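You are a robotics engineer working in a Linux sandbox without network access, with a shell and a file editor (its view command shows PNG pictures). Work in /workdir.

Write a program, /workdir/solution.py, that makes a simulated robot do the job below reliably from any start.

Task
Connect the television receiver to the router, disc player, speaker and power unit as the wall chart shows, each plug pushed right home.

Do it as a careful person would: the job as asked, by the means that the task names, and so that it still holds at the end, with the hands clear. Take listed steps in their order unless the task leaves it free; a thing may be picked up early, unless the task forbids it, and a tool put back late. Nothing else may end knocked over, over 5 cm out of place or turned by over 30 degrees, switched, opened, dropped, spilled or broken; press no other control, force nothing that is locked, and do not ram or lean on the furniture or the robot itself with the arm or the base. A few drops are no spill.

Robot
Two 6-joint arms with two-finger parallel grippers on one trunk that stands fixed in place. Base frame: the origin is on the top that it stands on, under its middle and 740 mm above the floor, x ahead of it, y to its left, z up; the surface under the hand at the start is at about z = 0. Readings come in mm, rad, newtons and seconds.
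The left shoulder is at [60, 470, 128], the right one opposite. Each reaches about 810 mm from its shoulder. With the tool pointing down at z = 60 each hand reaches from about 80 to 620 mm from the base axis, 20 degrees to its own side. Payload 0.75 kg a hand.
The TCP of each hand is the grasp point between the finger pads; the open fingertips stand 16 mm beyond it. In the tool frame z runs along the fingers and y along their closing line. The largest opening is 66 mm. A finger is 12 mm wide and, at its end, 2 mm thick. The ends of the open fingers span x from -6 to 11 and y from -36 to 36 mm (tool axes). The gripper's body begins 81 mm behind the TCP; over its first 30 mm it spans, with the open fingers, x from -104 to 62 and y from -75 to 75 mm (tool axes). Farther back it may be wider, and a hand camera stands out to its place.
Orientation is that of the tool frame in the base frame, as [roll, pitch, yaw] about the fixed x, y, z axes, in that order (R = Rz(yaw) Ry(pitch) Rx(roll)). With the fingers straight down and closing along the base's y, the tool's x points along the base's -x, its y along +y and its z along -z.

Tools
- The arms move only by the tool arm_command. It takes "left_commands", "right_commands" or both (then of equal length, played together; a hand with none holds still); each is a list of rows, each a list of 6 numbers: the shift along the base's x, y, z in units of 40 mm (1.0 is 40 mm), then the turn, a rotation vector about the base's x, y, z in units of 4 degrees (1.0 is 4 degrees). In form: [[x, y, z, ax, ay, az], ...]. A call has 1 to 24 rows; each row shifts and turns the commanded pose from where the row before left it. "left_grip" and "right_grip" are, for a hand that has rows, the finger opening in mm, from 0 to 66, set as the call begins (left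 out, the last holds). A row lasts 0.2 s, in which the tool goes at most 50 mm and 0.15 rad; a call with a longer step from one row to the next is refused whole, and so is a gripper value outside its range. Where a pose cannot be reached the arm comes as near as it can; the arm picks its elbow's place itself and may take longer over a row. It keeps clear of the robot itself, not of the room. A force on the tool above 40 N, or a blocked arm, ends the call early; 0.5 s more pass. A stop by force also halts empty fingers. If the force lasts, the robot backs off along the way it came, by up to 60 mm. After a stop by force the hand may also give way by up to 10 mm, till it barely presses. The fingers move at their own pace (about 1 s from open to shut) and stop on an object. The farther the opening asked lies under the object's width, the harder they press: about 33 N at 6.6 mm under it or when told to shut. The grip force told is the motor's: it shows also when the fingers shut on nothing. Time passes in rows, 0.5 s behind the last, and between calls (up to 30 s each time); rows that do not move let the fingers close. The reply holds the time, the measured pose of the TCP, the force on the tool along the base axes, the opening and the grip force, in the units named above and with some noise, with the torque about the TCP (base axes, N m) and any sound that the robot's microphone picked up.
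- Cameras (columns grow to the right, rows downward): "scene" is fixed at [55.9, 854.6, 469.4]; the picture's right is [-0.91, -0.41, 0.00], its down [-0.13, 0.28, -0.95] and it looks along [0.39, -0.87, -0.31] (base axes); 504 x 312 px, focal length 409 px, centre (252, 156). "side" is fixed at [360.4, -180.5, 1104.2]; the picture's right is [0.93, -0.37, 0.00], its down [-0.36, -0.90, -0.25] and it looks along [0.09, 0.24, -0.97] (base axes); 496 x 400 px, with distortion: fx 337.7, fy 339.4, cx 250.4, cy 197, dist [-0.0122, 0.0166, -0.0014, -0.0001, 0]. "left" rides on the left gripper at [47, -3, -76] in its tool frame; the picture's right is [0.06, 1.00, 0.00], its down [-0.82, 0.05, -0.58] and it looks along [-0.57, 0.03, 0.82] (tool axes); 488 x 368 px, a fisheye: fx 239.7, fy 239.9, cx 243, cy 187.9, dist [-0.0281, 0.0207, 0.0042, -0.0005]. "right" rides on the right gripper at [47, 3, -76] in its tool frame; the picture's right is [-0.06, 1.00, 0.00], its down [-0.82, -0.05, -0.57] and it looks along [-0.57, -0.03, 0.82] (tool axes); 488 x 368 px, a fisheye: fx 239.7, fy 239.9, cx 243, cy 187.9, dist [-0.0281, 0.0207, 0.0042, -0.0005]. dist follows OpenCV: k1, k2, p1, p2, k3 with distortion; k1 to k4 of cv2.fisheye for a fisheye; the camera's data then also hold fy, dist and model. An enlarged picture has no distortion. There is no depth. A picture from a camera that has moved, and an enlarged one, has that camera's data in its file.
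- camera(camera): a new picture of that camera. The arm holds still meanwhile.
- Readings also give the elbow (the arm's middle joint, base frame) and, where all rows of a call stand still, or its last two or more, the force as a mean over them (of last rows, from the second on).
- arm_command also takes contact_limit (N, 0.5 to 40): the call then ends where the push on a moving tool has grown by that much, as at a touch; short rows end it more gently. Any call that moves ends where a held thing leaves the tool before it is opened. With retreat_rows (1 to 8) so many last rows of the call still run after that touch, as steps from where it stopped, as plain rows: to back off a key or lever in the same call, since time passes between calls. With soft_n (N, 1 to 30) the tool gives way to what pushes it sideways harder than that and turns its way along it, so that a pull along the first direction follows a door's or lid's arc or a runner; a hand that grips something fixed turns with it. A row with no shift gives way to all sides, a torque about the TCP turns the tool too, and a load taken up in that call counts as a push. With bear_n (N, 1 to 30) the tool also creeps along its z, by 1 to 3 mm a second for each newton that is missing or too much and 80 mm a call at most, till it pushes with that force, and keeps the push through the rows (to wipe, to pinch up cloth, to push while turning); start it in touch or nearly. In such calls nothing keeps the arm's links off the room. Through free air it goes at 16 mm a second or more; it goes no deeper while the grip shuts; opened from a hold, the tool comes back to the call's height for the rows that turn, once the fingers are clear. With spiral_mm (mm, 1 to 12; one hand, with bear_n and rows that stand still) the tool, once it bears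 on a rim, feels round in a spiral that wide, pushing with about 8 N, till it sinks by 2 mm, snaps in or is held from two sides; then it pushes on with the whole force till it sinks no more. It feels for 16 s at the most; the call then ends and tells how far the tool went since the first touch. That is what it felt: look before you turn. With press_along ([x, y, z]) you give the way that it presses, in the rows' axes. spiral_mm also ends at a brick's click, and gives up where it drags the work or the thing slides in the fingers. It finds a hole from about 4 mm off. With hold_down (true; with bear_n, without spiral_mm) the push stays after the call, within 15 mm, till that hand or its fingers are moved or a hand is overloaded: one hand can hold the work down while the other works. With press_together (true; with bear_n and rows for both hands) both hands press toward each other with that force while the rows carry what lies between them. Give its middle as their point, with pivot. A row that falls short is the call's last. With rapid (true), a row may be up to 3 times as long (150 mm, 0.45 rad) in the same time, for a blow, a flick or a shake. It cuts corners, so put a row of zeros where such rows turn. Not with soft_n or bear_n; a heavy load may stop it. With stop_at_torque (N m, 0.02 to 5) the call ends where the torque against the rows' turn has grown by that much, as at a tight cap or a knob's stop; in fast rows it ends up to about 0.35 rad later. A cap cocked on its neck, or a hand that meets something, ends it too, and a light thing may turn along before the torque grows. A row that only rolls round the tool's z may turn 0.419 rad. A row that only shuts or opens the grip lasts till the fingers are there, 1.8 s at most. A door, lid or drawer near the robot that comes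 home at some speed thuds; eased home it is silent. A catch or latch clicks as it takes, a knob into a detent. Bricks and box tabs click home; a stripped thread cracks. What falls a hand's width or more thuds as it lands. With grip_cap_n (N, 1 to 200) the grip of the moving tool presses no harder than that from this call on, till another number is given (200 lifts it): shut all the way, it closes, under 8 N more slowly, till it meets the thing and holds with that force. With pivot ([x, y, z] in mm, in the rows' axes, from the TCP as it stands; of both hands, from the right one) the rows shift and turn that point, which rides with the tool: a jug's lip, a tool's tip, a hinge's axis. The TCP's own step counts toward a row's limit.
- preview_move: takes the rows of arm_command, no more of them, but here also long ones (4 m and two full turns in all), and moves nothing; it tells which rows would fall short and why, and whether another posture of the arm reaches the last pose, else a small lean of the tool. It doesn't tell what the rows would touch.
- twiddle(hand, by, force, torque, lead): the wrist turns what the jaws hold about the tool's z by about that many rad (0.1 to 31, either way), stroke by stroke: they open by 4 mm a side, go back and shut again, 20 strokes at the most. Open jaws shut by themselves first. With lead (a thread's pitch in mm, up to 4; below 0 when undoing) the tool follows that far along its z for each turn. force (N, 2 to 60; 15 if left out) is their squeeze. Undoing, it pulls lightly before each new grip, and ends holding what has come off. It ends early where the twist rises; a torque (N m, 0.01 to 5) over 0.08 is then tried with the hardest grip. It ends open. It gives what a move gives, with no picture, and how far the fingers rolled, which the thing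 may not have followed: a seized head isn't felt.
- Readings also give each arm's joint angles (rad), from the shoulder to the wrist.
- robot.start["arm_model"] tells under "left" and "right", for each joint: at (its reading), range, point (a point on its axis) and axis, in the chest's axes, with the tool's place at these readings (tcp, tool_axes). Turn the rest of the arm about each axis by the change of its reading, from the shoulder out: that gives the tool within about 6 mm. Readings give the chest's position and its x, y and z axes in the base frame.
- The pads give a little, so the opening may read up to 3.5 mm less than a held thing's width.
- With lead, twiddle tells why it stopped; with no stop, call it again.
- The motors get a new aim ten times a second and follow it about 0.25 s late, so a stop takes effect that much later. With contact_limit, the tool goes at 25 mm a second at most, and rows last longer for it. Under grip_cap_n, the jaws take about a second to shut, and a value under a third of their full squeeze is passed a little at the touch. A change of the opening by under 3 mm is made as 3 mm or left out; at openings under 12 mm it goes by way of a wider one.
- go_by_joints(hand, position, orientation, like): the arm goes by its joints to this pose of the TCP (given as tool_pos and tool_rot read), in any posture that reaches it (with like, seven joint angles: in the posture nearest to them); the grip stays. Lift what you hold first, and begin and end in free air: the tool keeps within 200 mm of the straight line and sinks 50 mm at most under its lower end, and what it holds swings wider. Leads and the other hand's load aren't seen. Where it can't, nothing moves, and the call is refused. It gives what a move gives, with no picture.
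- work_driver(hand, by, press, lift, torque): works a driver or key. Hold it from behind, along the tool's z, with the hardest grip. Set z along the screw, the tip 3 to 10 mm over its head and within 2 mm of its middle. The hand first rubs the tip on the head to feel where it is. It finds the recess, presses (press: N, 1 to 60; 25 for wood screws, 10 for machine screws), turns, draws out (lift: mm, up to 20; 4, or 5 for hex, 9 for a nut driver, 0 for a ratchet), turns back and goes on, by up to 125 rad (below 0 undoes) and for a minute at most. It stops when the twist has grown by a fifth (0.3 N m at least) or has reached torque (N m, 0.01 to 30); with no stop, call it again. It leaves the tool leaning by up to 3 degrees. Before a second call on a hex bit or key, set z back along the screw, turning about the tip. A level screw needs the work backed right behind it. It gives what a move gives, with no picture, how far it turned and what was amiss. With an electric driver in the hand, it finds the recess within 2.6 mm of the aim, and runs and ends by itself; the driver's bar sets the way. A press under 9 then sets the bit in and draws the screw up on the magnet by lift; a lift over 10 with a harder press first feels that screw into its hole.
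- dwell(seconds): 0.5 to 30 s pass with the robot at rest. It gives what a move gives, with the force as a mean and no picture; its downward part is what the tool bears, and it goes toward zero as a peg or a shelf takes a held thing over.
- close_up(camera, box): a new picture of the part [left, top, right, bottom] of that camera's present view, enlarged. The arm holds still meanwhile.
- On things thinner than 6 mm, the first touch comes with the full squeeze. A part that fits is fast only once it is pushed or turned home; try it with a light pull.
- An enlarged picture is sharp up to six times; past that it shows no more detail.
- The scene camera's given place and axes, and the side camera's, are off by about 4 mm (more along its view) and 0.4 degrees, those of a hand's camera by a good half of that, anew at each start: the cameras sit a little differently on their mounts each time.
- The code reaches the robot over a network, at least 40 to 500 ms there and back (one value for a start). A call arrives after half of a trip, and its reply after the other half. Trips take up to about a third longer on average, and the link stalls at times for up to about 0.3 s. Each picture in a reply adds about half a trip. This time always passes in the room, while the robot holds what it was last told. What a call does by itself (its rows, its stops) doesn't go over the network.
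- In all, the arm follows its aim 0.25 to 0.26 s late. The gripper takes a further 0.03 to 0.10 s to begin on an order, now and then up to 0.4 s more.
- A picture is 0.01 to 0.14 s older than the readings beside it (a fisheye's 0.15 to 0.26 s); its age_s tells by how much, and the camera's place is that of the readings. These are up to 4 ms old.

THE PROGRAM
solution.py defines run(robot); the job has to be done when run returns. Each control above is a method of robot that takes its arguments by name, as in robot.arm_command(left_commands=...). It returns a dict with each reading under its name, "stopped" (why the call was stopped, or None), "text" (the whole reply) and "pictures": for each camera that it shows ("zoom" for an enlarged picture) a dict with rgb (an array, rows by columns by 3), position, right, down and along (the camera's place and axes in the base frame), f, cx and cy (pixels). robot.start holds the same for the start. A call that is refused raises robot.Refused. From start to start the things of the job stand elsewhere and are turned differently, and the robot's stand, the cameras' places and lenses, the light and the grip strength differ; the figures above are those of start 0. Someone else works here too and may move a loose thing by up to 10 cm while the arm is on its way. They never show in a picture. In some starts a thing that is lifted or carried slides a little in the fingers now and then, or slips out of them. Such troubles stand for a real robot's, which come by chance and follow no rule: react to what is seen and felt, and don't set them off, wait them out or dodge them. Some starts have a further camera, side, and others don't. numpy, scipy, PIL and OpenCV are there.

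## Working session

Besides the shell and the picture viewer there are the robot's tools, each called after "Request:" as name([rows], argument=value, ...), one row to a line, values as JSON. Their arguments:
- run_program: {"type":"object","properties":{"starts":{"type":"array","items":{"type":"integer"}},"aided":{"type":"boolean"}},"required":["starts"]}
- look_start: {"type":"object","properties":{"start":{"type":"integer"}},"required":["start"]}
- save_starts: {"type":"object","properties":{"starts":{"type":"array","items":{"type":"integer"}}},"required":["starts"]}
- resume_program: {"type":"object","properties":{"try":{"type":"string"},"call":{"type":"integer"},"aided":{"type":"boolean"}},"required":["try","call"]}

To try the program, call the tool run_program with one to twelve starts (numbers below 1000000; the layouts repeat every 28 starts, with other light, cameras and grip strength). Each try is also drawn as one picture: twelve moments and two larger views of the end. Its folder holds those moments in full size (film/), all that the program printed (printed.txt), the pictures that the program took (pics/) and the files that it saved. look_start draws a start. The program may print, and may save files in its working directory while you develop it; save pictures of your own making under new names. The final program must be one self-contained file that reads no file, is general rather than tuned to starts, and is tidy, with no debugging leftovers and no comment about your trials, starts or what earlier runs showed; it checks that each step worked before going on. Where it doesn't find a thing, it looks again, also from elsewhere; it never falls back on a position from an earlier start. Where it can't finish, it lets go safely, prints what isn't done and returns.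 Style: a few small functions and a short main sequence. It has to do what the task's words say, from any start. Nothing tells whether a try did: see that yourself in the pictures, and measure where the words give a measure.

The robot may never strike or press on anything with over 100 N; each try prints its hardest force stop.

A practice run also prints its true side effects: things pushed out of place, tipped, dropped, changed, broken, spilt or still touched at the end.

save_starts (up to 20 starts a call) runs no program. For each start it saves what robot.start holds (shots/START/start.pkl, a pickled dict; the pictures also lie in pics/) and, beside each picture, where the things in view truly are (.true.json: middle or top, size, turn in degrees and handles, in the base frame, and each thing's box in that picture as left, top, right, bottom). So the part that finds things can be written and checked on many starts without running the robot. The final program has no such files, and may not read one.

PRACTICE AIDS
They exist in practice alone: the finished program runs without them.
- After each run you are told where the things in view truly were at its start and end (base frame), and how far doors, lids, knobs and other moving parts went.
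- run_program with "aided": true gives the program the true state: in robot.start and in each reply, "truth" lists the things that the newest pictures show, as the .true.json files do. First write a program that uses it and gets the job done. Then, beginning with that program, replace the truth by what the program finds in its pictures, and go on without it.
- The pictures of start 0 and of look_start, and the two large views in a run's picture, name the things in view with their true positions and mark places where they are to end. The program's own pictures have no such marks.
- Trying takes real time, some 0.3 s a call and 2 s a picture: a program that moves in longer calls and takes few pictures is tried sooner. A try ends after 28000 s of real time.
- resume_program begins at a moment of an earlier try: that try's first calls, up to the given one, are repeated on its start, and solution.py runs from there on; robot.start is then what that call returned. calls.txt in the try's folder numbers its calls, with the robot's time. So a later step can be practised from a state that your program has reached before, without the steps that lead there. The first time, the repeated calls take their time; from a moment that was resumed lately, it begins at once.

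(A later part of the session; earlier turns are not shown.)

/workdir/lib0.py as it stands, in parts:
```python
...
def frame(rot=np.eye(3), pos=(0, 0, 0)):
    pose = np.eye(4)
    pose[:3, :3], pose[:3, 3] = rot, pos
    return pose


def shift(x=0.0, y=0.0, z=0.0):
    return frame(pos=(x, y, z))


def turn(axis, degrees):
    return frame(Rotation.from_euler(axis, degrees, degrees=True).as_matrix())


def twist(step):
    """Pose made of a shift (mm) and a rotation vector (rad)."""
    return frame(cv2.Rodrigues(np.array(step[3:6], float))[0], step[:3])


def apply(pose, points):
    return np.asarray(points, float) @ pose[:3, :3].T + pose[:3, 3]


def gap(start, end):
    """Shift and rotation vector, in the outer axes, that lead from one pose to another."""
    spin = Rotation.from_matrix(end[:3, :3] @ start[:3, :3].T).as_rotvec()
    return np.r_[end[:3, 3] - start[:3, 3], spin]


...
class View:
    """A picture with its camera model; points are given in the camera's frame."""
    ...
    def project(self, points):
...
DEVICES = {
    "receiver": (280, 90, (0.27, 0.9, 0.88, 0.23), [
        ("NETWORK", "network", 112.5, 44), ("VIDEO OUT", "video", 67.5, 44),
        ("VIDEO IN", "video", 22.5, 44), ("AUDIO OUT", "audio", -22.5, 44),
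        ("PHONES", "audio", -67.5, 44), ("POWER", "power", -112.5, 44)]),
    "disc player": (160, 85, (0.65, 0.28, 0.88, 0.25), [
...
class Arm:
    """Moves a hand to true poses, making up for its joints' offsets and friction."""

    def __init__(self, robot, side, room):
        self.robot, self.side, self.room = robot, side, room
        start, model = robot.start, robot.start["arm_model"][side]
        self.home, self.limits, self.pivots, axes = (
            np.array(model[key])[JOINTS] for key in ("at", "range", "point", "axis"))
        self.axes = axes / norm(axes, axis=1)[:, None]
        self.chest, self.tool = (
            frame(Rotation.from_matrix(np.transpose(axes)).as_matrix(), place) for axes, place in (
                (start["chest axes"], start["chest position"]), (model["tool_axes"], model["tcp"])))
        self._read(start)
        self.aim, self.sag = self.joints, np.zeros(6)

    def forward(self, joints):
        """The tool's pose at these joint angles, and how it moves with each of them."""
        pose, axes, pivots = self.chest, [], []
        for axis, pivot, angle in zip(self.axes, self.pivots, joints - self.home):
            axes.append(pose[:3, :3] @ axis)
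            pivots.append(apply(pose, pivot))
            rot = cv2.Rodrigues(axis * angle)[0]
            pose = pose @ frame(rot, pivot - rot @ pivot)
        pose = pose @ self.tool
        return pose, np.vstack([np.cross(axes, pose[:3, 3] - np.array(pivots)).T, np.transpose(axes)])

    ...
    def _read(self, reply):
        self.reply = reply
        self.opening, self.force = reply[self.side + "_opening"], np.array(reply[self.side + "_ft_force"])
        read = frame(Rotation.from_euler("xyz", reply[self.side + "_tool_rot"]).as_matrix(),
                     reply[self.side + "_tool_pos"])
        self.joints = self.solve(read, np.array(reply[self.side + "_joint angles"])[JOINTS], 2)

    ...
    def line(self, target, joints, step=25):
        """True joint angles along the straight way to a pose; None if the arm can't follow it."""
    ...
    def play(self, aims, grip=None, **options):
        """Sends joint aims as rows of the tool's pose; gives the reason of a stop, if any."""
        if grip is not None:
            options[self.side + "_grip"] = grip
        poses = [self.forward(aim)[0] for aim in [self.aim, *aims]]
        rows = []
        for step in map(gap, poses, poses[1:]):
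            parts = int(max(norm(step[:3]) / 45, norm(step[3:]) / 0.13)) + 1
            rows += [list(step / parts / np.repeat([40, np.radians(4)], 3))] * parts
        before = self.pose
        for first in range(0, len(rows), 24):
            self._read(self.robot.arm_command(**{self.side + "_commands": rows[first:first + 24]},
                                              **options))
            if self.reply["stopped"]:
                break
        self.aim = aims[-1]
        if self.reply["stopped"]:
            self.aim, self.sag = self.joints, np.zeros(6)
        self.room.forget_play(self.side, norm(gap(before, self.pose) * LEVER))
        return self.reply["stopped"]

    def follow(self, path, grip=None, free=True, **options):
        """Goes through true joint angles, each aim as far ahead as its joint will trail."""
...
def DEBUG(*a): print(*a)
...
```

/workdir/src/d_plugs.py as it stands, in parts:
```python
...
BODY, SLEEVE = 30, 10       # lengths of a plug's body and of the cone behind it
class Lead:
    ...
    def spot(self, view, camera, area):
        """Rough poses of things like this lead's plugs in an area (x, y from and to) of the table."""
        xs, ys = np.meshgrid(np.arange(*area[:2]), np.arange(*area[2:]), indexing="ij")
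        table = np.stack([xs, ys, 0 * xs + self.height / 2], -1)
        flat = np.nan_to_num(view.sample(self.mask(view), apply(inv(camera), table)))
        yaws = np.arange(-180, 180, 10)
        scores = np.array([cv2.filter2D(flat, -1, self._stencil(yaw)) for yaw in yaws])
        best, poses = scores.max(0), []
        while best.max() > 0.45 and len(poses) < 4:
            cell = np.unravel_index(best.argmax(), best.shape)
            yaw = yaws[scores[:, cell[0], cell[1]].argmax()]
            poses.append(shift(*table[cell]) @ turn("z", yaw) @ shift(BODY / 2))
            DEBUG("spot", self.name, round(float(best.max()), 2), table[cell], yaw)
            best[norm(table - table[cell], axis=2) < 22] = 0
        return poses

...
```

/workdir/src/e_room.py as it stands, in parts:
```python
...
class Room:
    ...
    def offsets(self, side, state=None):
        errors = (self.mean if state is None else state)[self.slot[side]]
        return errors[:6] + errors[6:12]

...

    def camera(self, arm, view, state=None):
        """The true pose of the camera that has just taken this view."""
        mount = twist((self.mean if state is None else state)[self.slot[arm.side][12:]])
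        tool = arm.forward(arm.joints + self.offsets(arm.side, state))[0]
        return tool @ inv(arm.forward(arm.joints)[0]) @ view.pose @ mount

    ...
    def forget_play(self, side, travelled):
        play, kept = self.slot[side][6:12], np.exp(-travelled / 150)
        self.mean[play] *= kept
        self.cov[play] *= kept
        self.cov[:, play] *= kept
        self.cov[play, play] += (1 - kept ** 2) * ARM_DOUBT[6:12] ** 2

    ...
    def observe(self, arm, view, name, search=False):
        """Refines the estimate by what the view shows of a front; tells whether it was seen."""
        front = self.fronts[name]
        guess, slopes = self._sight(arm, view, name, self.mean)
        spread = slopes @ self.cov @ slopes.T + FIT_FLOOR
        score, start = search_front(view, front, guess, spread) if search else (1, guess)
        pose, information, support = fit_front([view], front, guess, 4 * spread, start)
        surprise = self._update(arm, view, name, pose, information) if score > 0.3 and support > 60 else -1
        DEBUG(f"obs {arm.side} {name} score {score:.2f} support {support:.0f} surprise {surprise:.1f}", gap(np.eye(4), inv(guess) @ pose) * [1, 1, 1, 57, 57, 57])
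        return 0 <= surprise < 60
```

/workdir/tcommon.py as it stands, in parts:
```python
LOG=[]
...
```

```bash
cd /workdir; cat geo.py tspot.py iksurvey.py montage.py | head -120; ls shots/0 shots/0/pics; python -c "
import json;print(json.dumps(json.load(open([f for f in __import__('glob').glob('shots/0/pics/*side.true.json')][0]))[:3] if 0 else open([f for f in __import__('glob').glob('shots/0/pics/*side.true.json')][0]).read()[:1500]))"
```

```text
import glob
from calib_plug import *
import lib0
ims=[]
for run,jobs in (('016',{'network':('router',0,499,362),'video':('receiver',22.5,499,5),'audio':('speaker',0,499,-192),'power':('power unit',0,498,-284)}),('013',{'network':('receiver',112.5,499,5),'video':('disc player',-40,499,238),'power':('receiver',-112.5,499,5)})):
    L=pickle.load(open(glob.glob(f'runs/{run}_*/log.pkl')[0],'rb'))
    for l in L:
        if l[0]=='after' and l[1] in jobs:
            dev,y,x0,y0=jobs[l[1]]; v=View(l[2]); F=Front(dev); g=inv(v.pose)@shift(x0,y0); sp=np.diag([8,8,8,.04,.04,.04])**2
            sc,T=search_front(v,F,g,sp); T,info,sup=fit_front([v],F,g,sp*4,T)
            lead=Lead(l[1]); S=T@shift(0,y,44)
            P,sh=lead.fit(v,S,np.diag([4,2,2,.03,.05,.03])**2)
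            print(l[1],round(sc,2),round(sup),round(sh,2),gap(np.eye(4),inv(S)@P)*[1,1,1,57,57,57])
            P2,sh=lead.fit(v,S,np.diag([4,.01,.01,.03,.05,.03])**2); print('    ',round(sh,2),gap(np.eye(4),inv(S)@P2)*[1,1,1,57,57,57])
            if run=='016': ims.append(cv2.resize(draw(v,lead,P)[130:330,130:330],None,fx=2,fy=2))
        if l[0] in('hover',) and run=='016': ims.append(np.ascontiguousarray(draw(View(l[2]),Lead(l[1]),l[3])[44:444,44:444]))
        if l[0] in('held',) and run=='016' and len(ims)%3==1: ims.append(cv2.resize(draw(View(l[2]),Lead(l[1]),l[3])[50:300,120:370],(400,400)))
cv2.imwrite('v/a.png',mont([ims[i] for k in range(3) for i in range(k,12,3)],4))
import lib0,json
from lib0 import *
got=[]
lib0.DEBUG=lambda *a: got.append(a)
leads=[Lead(n) for n in LEADS]; sc=[];t0=time.time()
for s in range(28):
    st=pickle.load(open(f'shots/{s}/start.pkl','rb'))
    for h in('left','right'):
        v=View(st['pictures'][h]); T=json.load(open(f'shots/{s}/pics/000_{h}.true.json'))['things']
        for L in leads:
            got.clear(); L.spot(v,v.pose,(130,500,-520,480))
            P=[t for t in T if t['name']==L.name+' plug']; used=set()
            for g in got:
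                d=[norm(g[3][:2]-t['centre'][:2]) for t in P]
                if d and min(d)<50:
                    k=int(np.argmin(d)); used.add(k); dy=(g[4]-P[k]['yaw']-90+180)%360-180; sc.append((g[2],dy))
                    if abs(dy)>20: print('YAW',s,h,g[1:],P[k]['yaw']+90)
                else: print('FALSE',s,h,g[1:])
            for k,t in enumerate(P):
                if k not in used and abs(t['centre'][1]-v.pose[1,3])<220: print('MISS',s,h,L.name,t['centre'],v.pose[:3,3],t.get('box'))
sc=np.array(sc); print(len(sc),np.percentile(sc[:,0],[1,10,50,90]),sc[:,1].std(),time.time()-t0)
from kin0 import *
from ex_head import tool_R
import json,glob
def things(s):
    D={}
    for f in glob.glob(f'shots/{s}/pics/*.true.json'):
        for t in json.load(open(f))['things']: D[(t['name'],tuple(t['centre']))]=t
    return list(D.values())
def track(K,T):
    q=K.q0.copy(); A=K.fk(q); d=diff(A,T)
    for t in np.linspace(0,1,25)[1:]:
        B=T_(Rot.from_rotvec(d[3:]*t).as_matrix()@A[:3,:3],A[:3,3]+d[:3]*t)
        for i in range(3):
            C,J=K.fk(q,True); W=np.diag([1,1,1,200,200,200.]); J=W@J
            q=q+np.linalg.solve(J.T@J+25*np.eye(6),J.T@W@diff(C,B))
    return q,np.linalg.norm(diff(K.fk(q),T)[:3])
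if __name__=='__main__':
    st=pickle.load(open('shots/0/start.pkl','rb')); K=Kin(st,'left')
    for x0 in (449,499):
      for y in (400,360,260,200,100,0,-70):
        print(x0,y,end=': ')
        for L in (20,30,38,45):
            q,e=track(K,T_(tool_R(0,L),[x0-22,y,54])); print(L,np.degrees(q[[1,2,3,4]]).round().astype(int),'' if e<2 else 'X',end=' | ')
        print()
    for s in range(28):
        T=things(s); r=[t for t in T if t['name']=='receiver'][0]['centre']
        print(s,int(r[0]-75),int(r[1]),' '.join(f"{t['name'][0]}({t['centre'][0]:.0f},{t['centre'][1]:.0f},{t['centre'][2]:.0f},{t['yaw']+90:.0f})" for t in sorted(T,key=lambda t:(t['name'],t['centre'][1])) if 'plug' in t['name']))
import pickle, numpy as np, cv2, sys
def mont(ims, cols):
    h=max(i.shape[0] for i in ims); w=max(i.shape[1] for i in ims)
    rows=(len(ims)+cols-1)//cols
    M=np.zeros((rows*h,cols*w,3),np.uint8)
    for k,i in enumerate(ims):
        r,c=divmod(k,cols); M[r*h:r*h+i.shape[0],c*w:c*w+i.shape[1]]=i
    return M
if __name__=='__main__':
    for cam in ['scene','side','left']:
        for part in range(2):
            ims=[]
            for s in range(part*14,part*14+14):
                st=pickle.load(open(f'shots/{s}/start.pkl','rb'))
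                if cam in st['pictures']:
                    im=st['pictures'][cam]['rgb'][:,:,::-1].copy()
                    cv2.putText(im,str(s),(5,25),0,1,(0,255,255),2)
                    ims.append(im)
            cv2.imwrite(f'v/m_{cam}{part}.png',mont(ims,4))
shots/0:
pics
start.pkl

shots/0/pics:
000_left.json
000_left.png
000_left.true.json
000_right.json
000_right.png
000_right.true.json
000_scene.json
000_scene.png
000_scene.true.json
000_side.json
000_side.png
000_side.true.json
"{\"time_s\": 0.0, \"things\": [{\"name\": \"network lead\", \"centre\": [310.0, 122.0, 3.0], \"corners\": [[244.0, 108.0, 2.0], [389.0, 53.0, 7.0], [410.0, 155.0, 7.0], [261.0, 168.0, 2.0]], \"top_z\": 7.0, \"box\": [181, 184, 232, 221]}, {\"name\": \"network plug\", \"centre\": [434.0, 150.0, 7.0], \"size\": [14.0, 13.0, 53.0], \"yaw\": -102.0, \"tilt\": 90, \"foot_top_z\": [0.0, 13.0], \"box\": [227, 180, 242, 186]}, {\"name\": \"network plug\", \"centre\": [413.0, 48.0, 7.0], \"size\": [14.0, 13.0, 53.0], \"yaw\": -102.0, \"tilt\": 90, \"foot_top_z\": [0.0, 13.0], \"box\": [231, 210, 248, 216]}, {\"name\": \"video lead\", \"centre\": [229.0, 203.0, 4.0], \"corners\": [[166.0, 181.0, 3.0], [308.0, 130.0, 6.0], [329.0, 233.0, 6.0], [193.0, 257.0, 2.0]], \"top_z\": 6.0, \"box\": [151, 173, 201, 208]}, {\"name\": \"video plug\", \"centre\": [350.0, 227.0, 6.0], \"size\": [20.0, 12.0, 49.0], \"yaw\": -104.0, \"tilt\": 90, \"foot_top_z\": [0.0, 12.0], \"box\": [202, 169, 211, 175]}, {\"name\": \"video plug\", \"centre\": [330.0, 125.0, 6.0], \"size\": [20.0, 12.0, 49.0], \"yaw\": -104.0, \"tilt\": 89, \"foot_top_z\": [0.0, 12.0], \"box\": [201, 197, 216, 204]}, {\"name\": \"audio lead\", \"centre\": [277.0, -200.0, 4.0], \"corners\": [[222.0, -167.0, 5.0], [233.0, -250.0, 2.0], [375.0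, -240.0, 6.0], [360.0, -136.0, 6.0]], \"top_z\": 6.0, \"box\": [216, 282, 260, 323]}, {\"name\": \"audio plug\", \"centre\": [385.0, -133.0, 6.0], \"size\": [12.0, 12.0, 54.0], \"yaw\": -84.0, \"tilt\": 90, \"foot_top_z\": [-1.0, 13.0], \"box\": [247, 264, 259, 272]}, {\"name\": \"audio plug\", \"centre\": [400.0, -237.0,"
```

View /workdir/start0/pics/000_side.png

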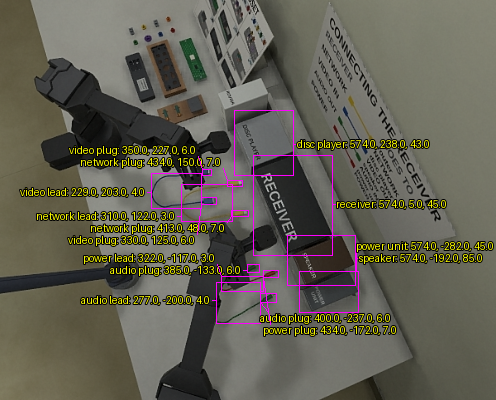

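```bash
cd /workdir; cat > lay.py <<'E'
import json,glob,numpy as np
import matplotlib; matplotlib.use('Agg')
import matplotlib.pyplot as plt
def things(s):
    D={}
    for f in glob.glob(f'shots/{s}/pics/*.true.json'):
        for t in json.load(open(f))['things']: D[(t['name'],tuple(t['centre']))]=t
    return list(D.values())
E
python -c "import matplotlib" 2>&1 | tail -1; python - <<'E'
import json,glob,numpy as np,cv2
def things(s):
    D={}
    for f in glob.glob(f'/workdir/shots/{s}/pics/*.true.json'):
        for t in json.load(open(f))['things']: D[(t['name'],tuple(t['centre']))]=t
    return list(D.values())
col={'network':(0,200,230),'video':(255,80,0),'audio':(0,180,0),'power':(0,0,255)}
ims=[]
for s in range(28):
    im=np.full((200,400,3),255,np.uint8); P=lambda x,y:(int(200-y*.42),int(200-(x-120)*.42))
    for t in things(s):
        n=t['name']
        if n.endswith('plug'):
            c=np.array(t['centre'][:2]); a=np.radians(t['yaw']+90); d=np.array([np.cos(a),np.sin(a)])
            cv2.arrowedLine(im,P(*(c-26*d)),P(*(c+26*d)),col[n.split()[0]],2,tipLength=.2)
        elif n.endswith('lead'):
            cv2.polylines(im,[np.array([P(*c[:2]) for c in t['corners']])],True,col[n.split()[0]],1)
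        elif n in('receiver','router','speaker','disc player','power unit'):
            c=np.array(t['centre'][:2]); a=np.radians(t['yaw']); R=np.array([[np.cos(a),-np.sin(a)],[np.sin(a),np.cos(a)]])
            cv2.polylines(im,[np.array([P(*(c+R@(np.array(t['size'][:2])/2*k))) for k in((1,1),(1,-1),(-1,-1),(-1,1))])],True,(0,0,0),1)
    cv2.putText(im,str(s),(3,195),0,.6,(0,0,0),1); cv2.rectangle(im,(0,0),(399,199),(200,200,200))
    ims.append(im)
cv2.imwrite('/workdir/v/a.png',np.vstack([np.hstack(ims[i*4:i*4+4]) for i in range(7)]))
E
```

```text
ModuleNotFoundError: No module named 'matplotlib'
```

View /workdir/v/a.png

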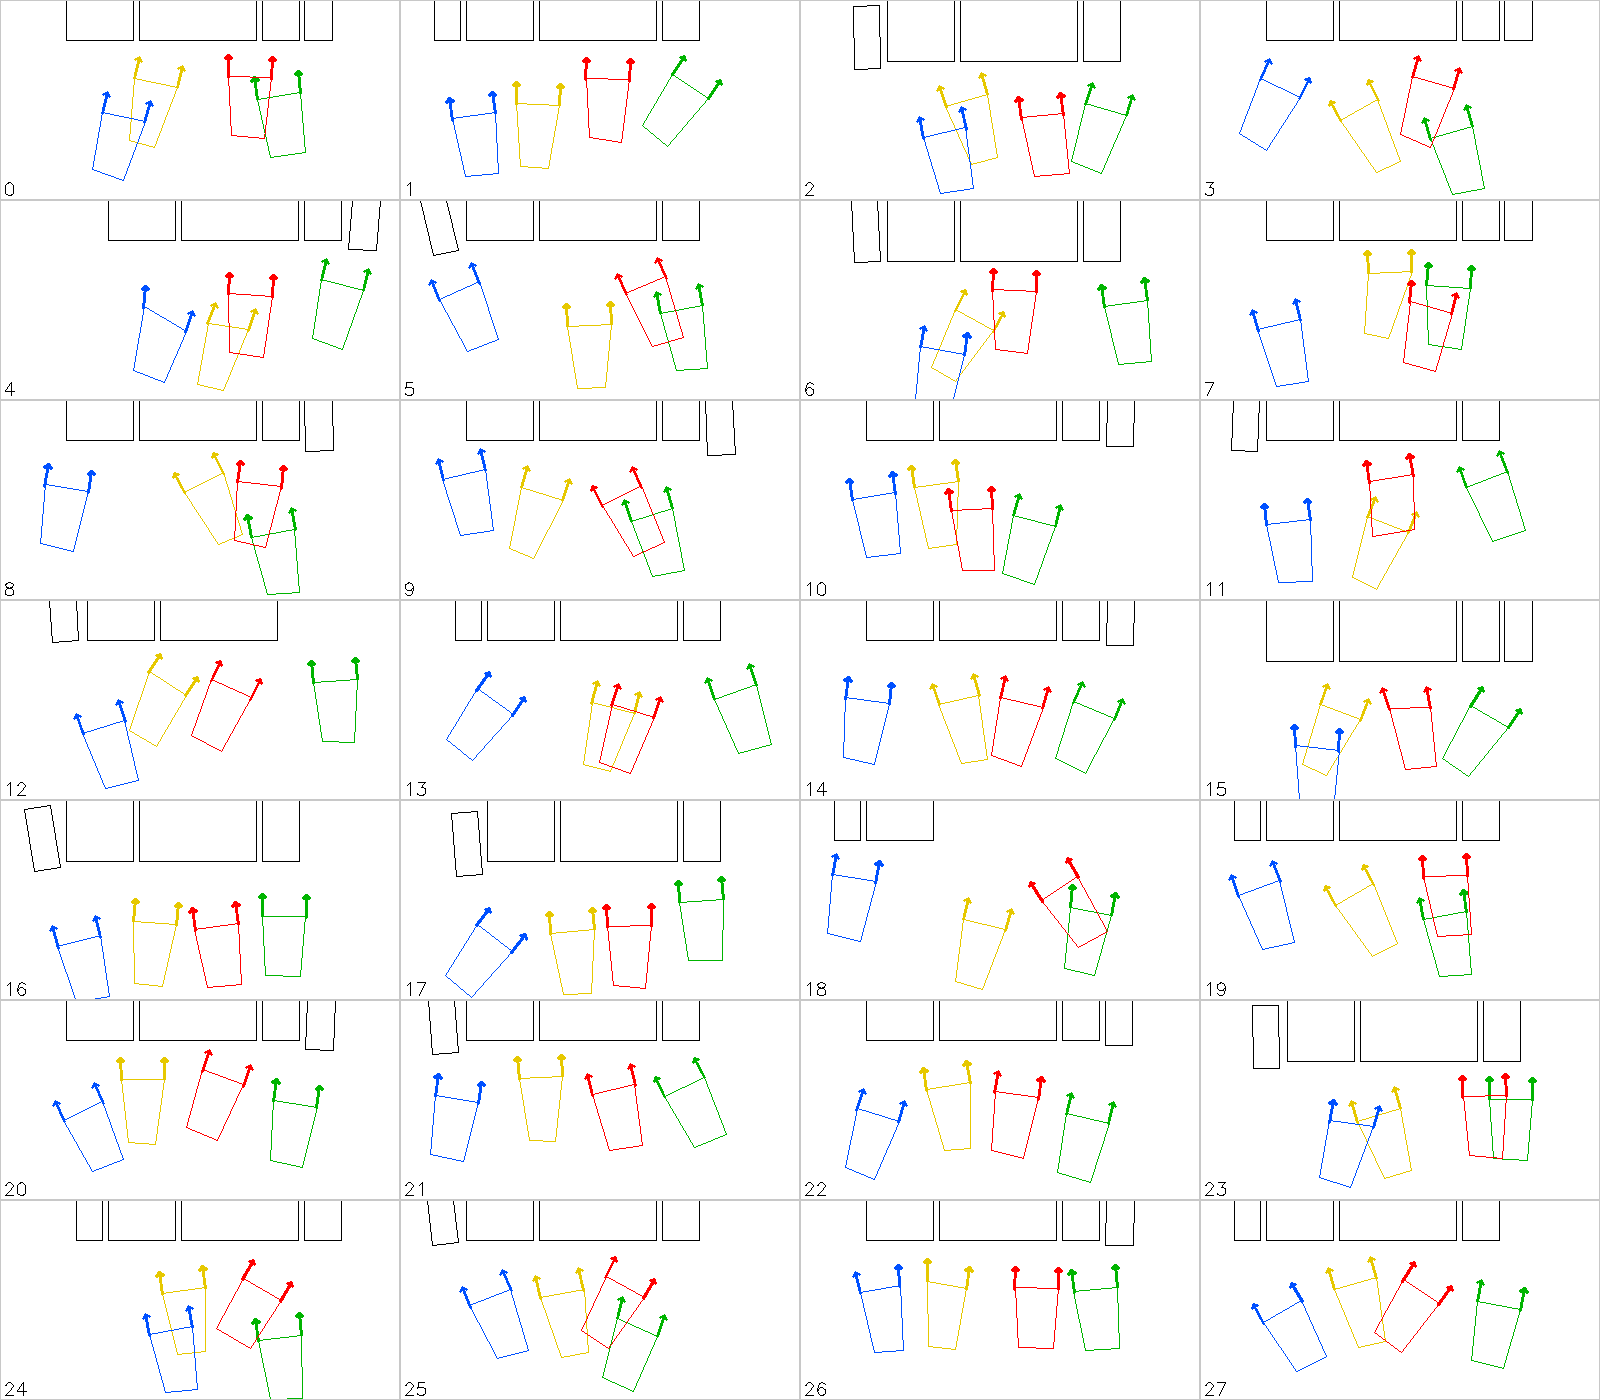

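```bash
cd /workdir; cp -r src src_old; python - <<'E'
import re
p='src/d_plugs.py'; s=open(p).read()
s=s.replace("while best.max() > 0.45 and len(poses) < 4:","while best.max() > 0.5 and len(poses) < 4:")
s=s.replace("""            best[norm(table - table[cell], axis=2) < 22] = 0
""","""            for behind in (-BODY / 2, -BODY - SLEEVE):
                best[norm(table - apply(poses[-1], [behind, 0, 0]), axis=2) < 22] = 0
""")
s=s.replace("""            DEBUG("spot", self.name, round(float(best.max()), 2), table[cell], yaw)
""","""            DEBUG("   spot", self.name, round(float(best.max()), 2), table[cell][:2], yaw)
""")
open(p,'w').write(s)

p='src/e_room.py'; s=open(p).read()
s=s.replace("""    def camera(self, arm, view, state=None):""","""    def socket(self, name, label):
        \"\"\"The pose of a socket's mouth, with x into it.\"\"\"
        y, z = next((y, z) for text, _, y, z in DEVICES[name][3] if text == label)
        return self.front(name) @ shift(0, y, z)

    def clear(self, points, margin=4):
        \"\"\"Whether all these points keep off the devices.\"\"\"
        for name, front in self.fronts.items():
            x, y, z = apply(inv(self.front(name)), points).T
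            if (np.max([-x, abs(y) - front.width / 2, z - front.height], 0) < margin).any():
                return False
        return True

    def camera(self, arm, view, state=None):""")
s=s.replace("""        DEBUG(f"obs {arm.side} {name} score {score:.2f} support {support:.0f} surprise {surprise:.1f}", gap(np.eye(4), inv(guess) @ pose) * [1, 1, 1, 57, 57, 57])
""","""        DEBUG(f"   obs {arm.side} {name} score {score:.2f} support {support:.0f} surprise {surprise:.1f}", SHOW(inv(guess) @ pose)); LOG("front", name, view, pose, guess, spread)
""")
open(p,'w').write(s)
E
cat > src/f_arm.py <<'E'

# ---------------------------------------------------------------- an arm

JOINTS = [0, 1, 3, 4, 5, 6]
TRAIL = np.array([3, 13, 6.5, 6, 5, 6]) / 1000     # how far friction keeps a joint off its aim
STIFFNESS = np.array([68, 245, 275, 85, 110, 15]) * 1000      # of the joints (N mm / rad)
LEVER = np.array([1, 1, 1, 200, 200, 200])         # weighs turns against shifts
DOWN = frame(np.diag([-1.0, 1.0, -1.0]))           # fingers down, camera on the robot's side


class Trouble(Exception):
    """A step has not worked."""


def tool_pose(x, y, z, yaw=0, lean=0):
    return shift(x, y, z) @ turn("z", yaw) @ turn("y", -lean) @ DOWN


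class Arm:
    """Moves a hand to true poses, making up for its joints' offsets and friction."""

    def __init__(self, robot, side, room):
        self.robot, self.side, self.room = robot, side, room
        self.outward = 1 if side == "left" else -1
        start, model = robot.start, robot.start["arm_model"][side]
        self.home, self.limits, self.pivots, axes = (
            np.array(model[key])[JOINTS] for key in ("at", "range", "point", "axis"))
        self.axes = axes / norm(axes, axis=1)[:, None]
        self.chest, self.tool = (
            frame(Rotation.from_matrix(np.transpose(axes)).as_matrix(), place) for axes, place in (
                (start["chest axes"], start["chest position"]), (model["tool_axes"], model["tcp"])))
        self._read(start)
        self.aim, self.sag = self.joints, np.zeros(6)
        self.wide = View(start["pictures"][side])
        self.mount = inv(self.forward(self.joints)[0]) @ self.wide.pose

    def forward(self, joints):
        """The tool's pose at these joint angles, and how it moves with each of them."""
        pose, axes, pivots = self.chest, [], []
        for axis, pivot, angle in zip(self.axes, self.pivots, joints - self.home):
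            axes.append(pose[:3, :3] @ axis)
            pivots.append(apply(pose, pivot))
            rot = cv2.Rodrigues(axis * angle)[0]
            pose = pose @ frame(rot, pivot - rot @ pivot)
        pose = pose @ self.tool
        return pose, np.vstack([np.cross(axes, pose[:3, 3] - np.array(pivots)).T, np.transpose(axes)])

    def solve(self, pose, joints, rounds=4):
        for _ in range(rounds):
            now, slopes = self.forward(joints)
            slopes = slopes * LEVER[:, None]
            joints = joints + np.linalg.solve(slopes.T @ slopes + 30 * np.eye(6),
                                              slopes.T @ (gap(now, pose) * LEVER))
        return joints

    def _read(self, reply):
        self.reply = reply
        self.opening = reply[self.side + "_opening"]
        read = frame(Rotation.from_euler("xyz", reply[self.side + "_tool_rot"]).as_matrix(),
                     reply[self.side + "_tool_pos"])
        self.joints = self.solve(read, np.array(reply[self.side + "_joint angles"])[JOINTS], 2)

    @property
    def true_joints(self):
        return self.joints + self.room.offsets(self.side)

    @property
    def pose(self):
        return self.forward(self.true_joints)[0]

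    def route(self, targets, step=25):
        """True joint angles along straight ways through poses; None if the arm can't follow."""
        joints, path = self.true_joints, []
        for target in targets:
            start = self.forward(joints)[0]
            way = gap(start, target)
            count = int(norm(way * [1, 1, 1, 300, 300, 300]) / step) + 1
            for part in np.arange(1, count + 1) / count:
                pose = shift(*start[:3, 3]) @ twist(way * part) @ frame(start[:3, :3])
                joints = self.solve(pose, joints)
                if norm(gap(self.forward(joints)[0], pose) * LEVER) > 2:
                    return None
                path.append(joints)
        return np.array(path)

    def play(self, aims, grip=None):
        """Sends joint aims as rows of the tool's pose."""
        options = {} if grip is None else {self.side + "_grip": grip}
        poses = [self.forward(aim)[0] for aim in [self.aim, *aims]]
        rows = []
        for step in map(gap, poses, poses[1:]):
            parts = int(max(norm(step[:3]) / 45, norm(step[3:]) / 0.13)) + 1
            rows += [list(step / parts / np.repeat([40, np.radians(4)], 3))] * parts
        before = self.pose
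        for first in range(0, len(rows), 24):
            options[self.side + "_commands"] = rows[first:first + 24]
            self._read(self.robot.arm_command(**options))
            NOTE(self)
            if self.reply["stopped"]:
                self.aim, self.sag = self.joints, np.zeros(6)
                raise Trouble(f"the {self.side} arm stopped: {self.reply['stopped']}")
        self.aim = aims[-1]
        self.room.forget_play(self.side, norm(gap(before, self.pose) * LEVER))

    def move(self, *targets, step=25, grip=None, free=True):
        """Goes straight through true poses, each joint's aim as far ahead as it will trail."""
        path = self.route(targets, step)
        if path is None:
            raise Trouble(f"the {self.side} arm can't reach {targets[-1][:3, 3].round()}")
        aims, last, earlier = [], self.true_joints, self.joints
        lead = self.aim - self.joints - self.sag
        for joints in path:
            lead = np.where(abs(joints - last) > 0.0007, TRAIL * np.sign(joints - last), lead)
            aims.append(joints - self.room.offsets(self.side) + self.sag + lead)
            last = joints
        self.play(aims + aims[-1:], grip)
        if free:
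            lag = self.aim - self.joints
            moved = (abs(self.joints - earlier) > 0.0007) & (abs(lead) == TRAIL)
            self.sag = np.where(moved, lag - lead, np.clip(self.sag, lag - 0.8 * TRAIL, lag + 0.8 * TRAIL))

    def creep(self, target, way, run_up=0, force=None):
        """Comes slowly to a pose along a direction; with a force, ready to push that hard."""
        joints = self.solve(target, self.true_joints)
        slopes = self.forward(joints)[1]
        rate = self.solve(shift(*way) @ target, joints) - joints
        sense = np.where(rate < 0, -1, 1)
        lead = sense * TRAIL + (force or 0) * (way @ slopes[:3]) / STIFFNESS
        aim = joints - self.room.offsets(self.side) + self.sag + lead
        start, aims = self.aim, []
        if run_up:
            start = aim - run_up * rate - sense * (2 * TRAIL + 0.004)
            aims = [start, start]
        self.play(aims + [start + part * (aim - start) for part in (0.4, 0.7, 0.9, 1, 1)])
        if force is None:
            self.sag = self.aim - self.joints - lead

    def relax(self):
        """Stops pushing."""
        self.play([self.joints + self.sag] * 2)

    def grip(self, opening):
        self.play([self.aim] * 6, opening)

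    def heard(self, sound):
        return any(line.startswith("heard") and sound in line for line in self.reply["text"].splitlines())

    def view(self, point=None, size=140):
        """The hand camera's picture, or the part of it round a point, enlarged."""
        if point is None:
            return View(self.robot.camera(camera=self.side)["pictures"][self.side])
        middle = self.wide.project(apply(inv(self.pose @ self.mount), point))
        middle = np.clip(middle, size / 2, np.array(self.wide.grey.shape[::-1]) - size / 2)
        box = [int(edge) for edge in np.r_[middle - size / 2, middle + size / 2]]
        return View(TRUTH(self.robot.close_up(camera=self.side, box=box))["pictures"]["zoom"])
E
python - <<'E'
import pickle,numpy as np
st=pickle.load(open('/workdir/shots/0/start.pkl','rb'))
for s in('left','right'): print(np.degrees(np.array(st['arm_model'][s]['range'])).round().tolist())
E
grep -h -i -E "heard|stopp" runs/01[0-6]*/printed.txt | cut -c1-200 | sort | uniq | head -12; tail -5 runs/016*/calls.txt | cut -c1-300; ls runs/016*/ runs/016*/pics | head -20
```

```text
[[-175.0, 175.0], [-104.0, 70.0], [0.0, 0.0], [2.0, 178.0], [-175.0, 175.0], [-105.0, 126.0], [-175.0, 175.0]]
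[[-175.0, 175.0], [-104.0, 70.0], [0.0, 0.0], [2.0, 178.0], [-175.0, 175.0], [-105.0, 126.0], [-175.0, 175.0]]
    stopped = self.play(aims + aims[-1:], grip, **options)
  push 15 [ 9.2  0.6 -0.3 -0.1  0.4 -0.3] [-15.    4.2  -2.2] ['heard: snap'] 
  push 18 [54.7  0.8 -1.4  0.1  0.8 -0.2] [-22.6  -3.7   2.4] ['heard: snap'] 
  push 6 [14.3 -0.1 -0.1 -0.1  0.2  0.1] [-14.9   3.6   4.7] ['heard: snap'] 
  push 9 [10.9  0.1  0.2  0.1  0.1 -0.4] [-12.7  -4.    2.5] ['heard: snap'] 
[ -0.   0. -20.] [-6.4 -3.3  7.7] [ 0.4  0.6 -0.3  0.5 -0.6 -0.3] stopped in row 4 (right hand): the force on the tool passed its limit at 53 N (the readings are from after the stop); the commanded po
[ 0.  0. -5.] [-2.7 -2.3  4. ] [ 0.5  0.4 -0.2  0.3 -0.5 -0.2] stopped in row 5 (right hand): the force on the tool passed its limit at 51 N (the readings are from after the stop); the commanded pose 
['t: 131.0', 'left_tool_pos: [471.4, 198.8, 56.9]'] ["left joints allow a turn about the tool's z of: [4.363, -1.571]", 'the left tool went since the first touch: [9.7, -0.6, 0.7]', 'heard: snap', 'st
['t: 183.2', 'left_tool_pos: [265.4, 325.9, 255.6]'] ["right joints allow a turn about the tool's z of: [1.745, -4.363]", 'the right tool went since the first touch: [10.2, -1.1, -0.8]', 'heard: snap'
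['t: 225.9', 'left_tool_pos: [265.5, 326.0, 255.4]'] ["right joints allow a turn about the tool's z of: [1.571, -4.363]", 'the right tool went since the first touch: [6.3, 1.8, -6.1]', 'stopped in row
['t: 84.4', 'left_tool_pos: [474.0, 119.4, 56.6]'] ["left joints allow a turn about the tool's z of: [4.363, -1.745]", 'the left tool went since the first touch: [13.7, 1.1, 1.8]', 'heard: snap', 'sto
184 320.8 s arm_command
185 322.9 s arm_command
186 323.2 s close_up
187 326.9 s arm_command
188 329.3 s arm_command
runs/016_start1/:
calls.txt
film
film.png
log.pkl
pics
printed.txt
solution.py

runs/016_start1/pics:
000_left.json
000_left.png
000_right.json
000_right.png
000_scene.json
000_scene.png
000_side.json
000_side.png
005_zoom.json
005_zoom.png
```

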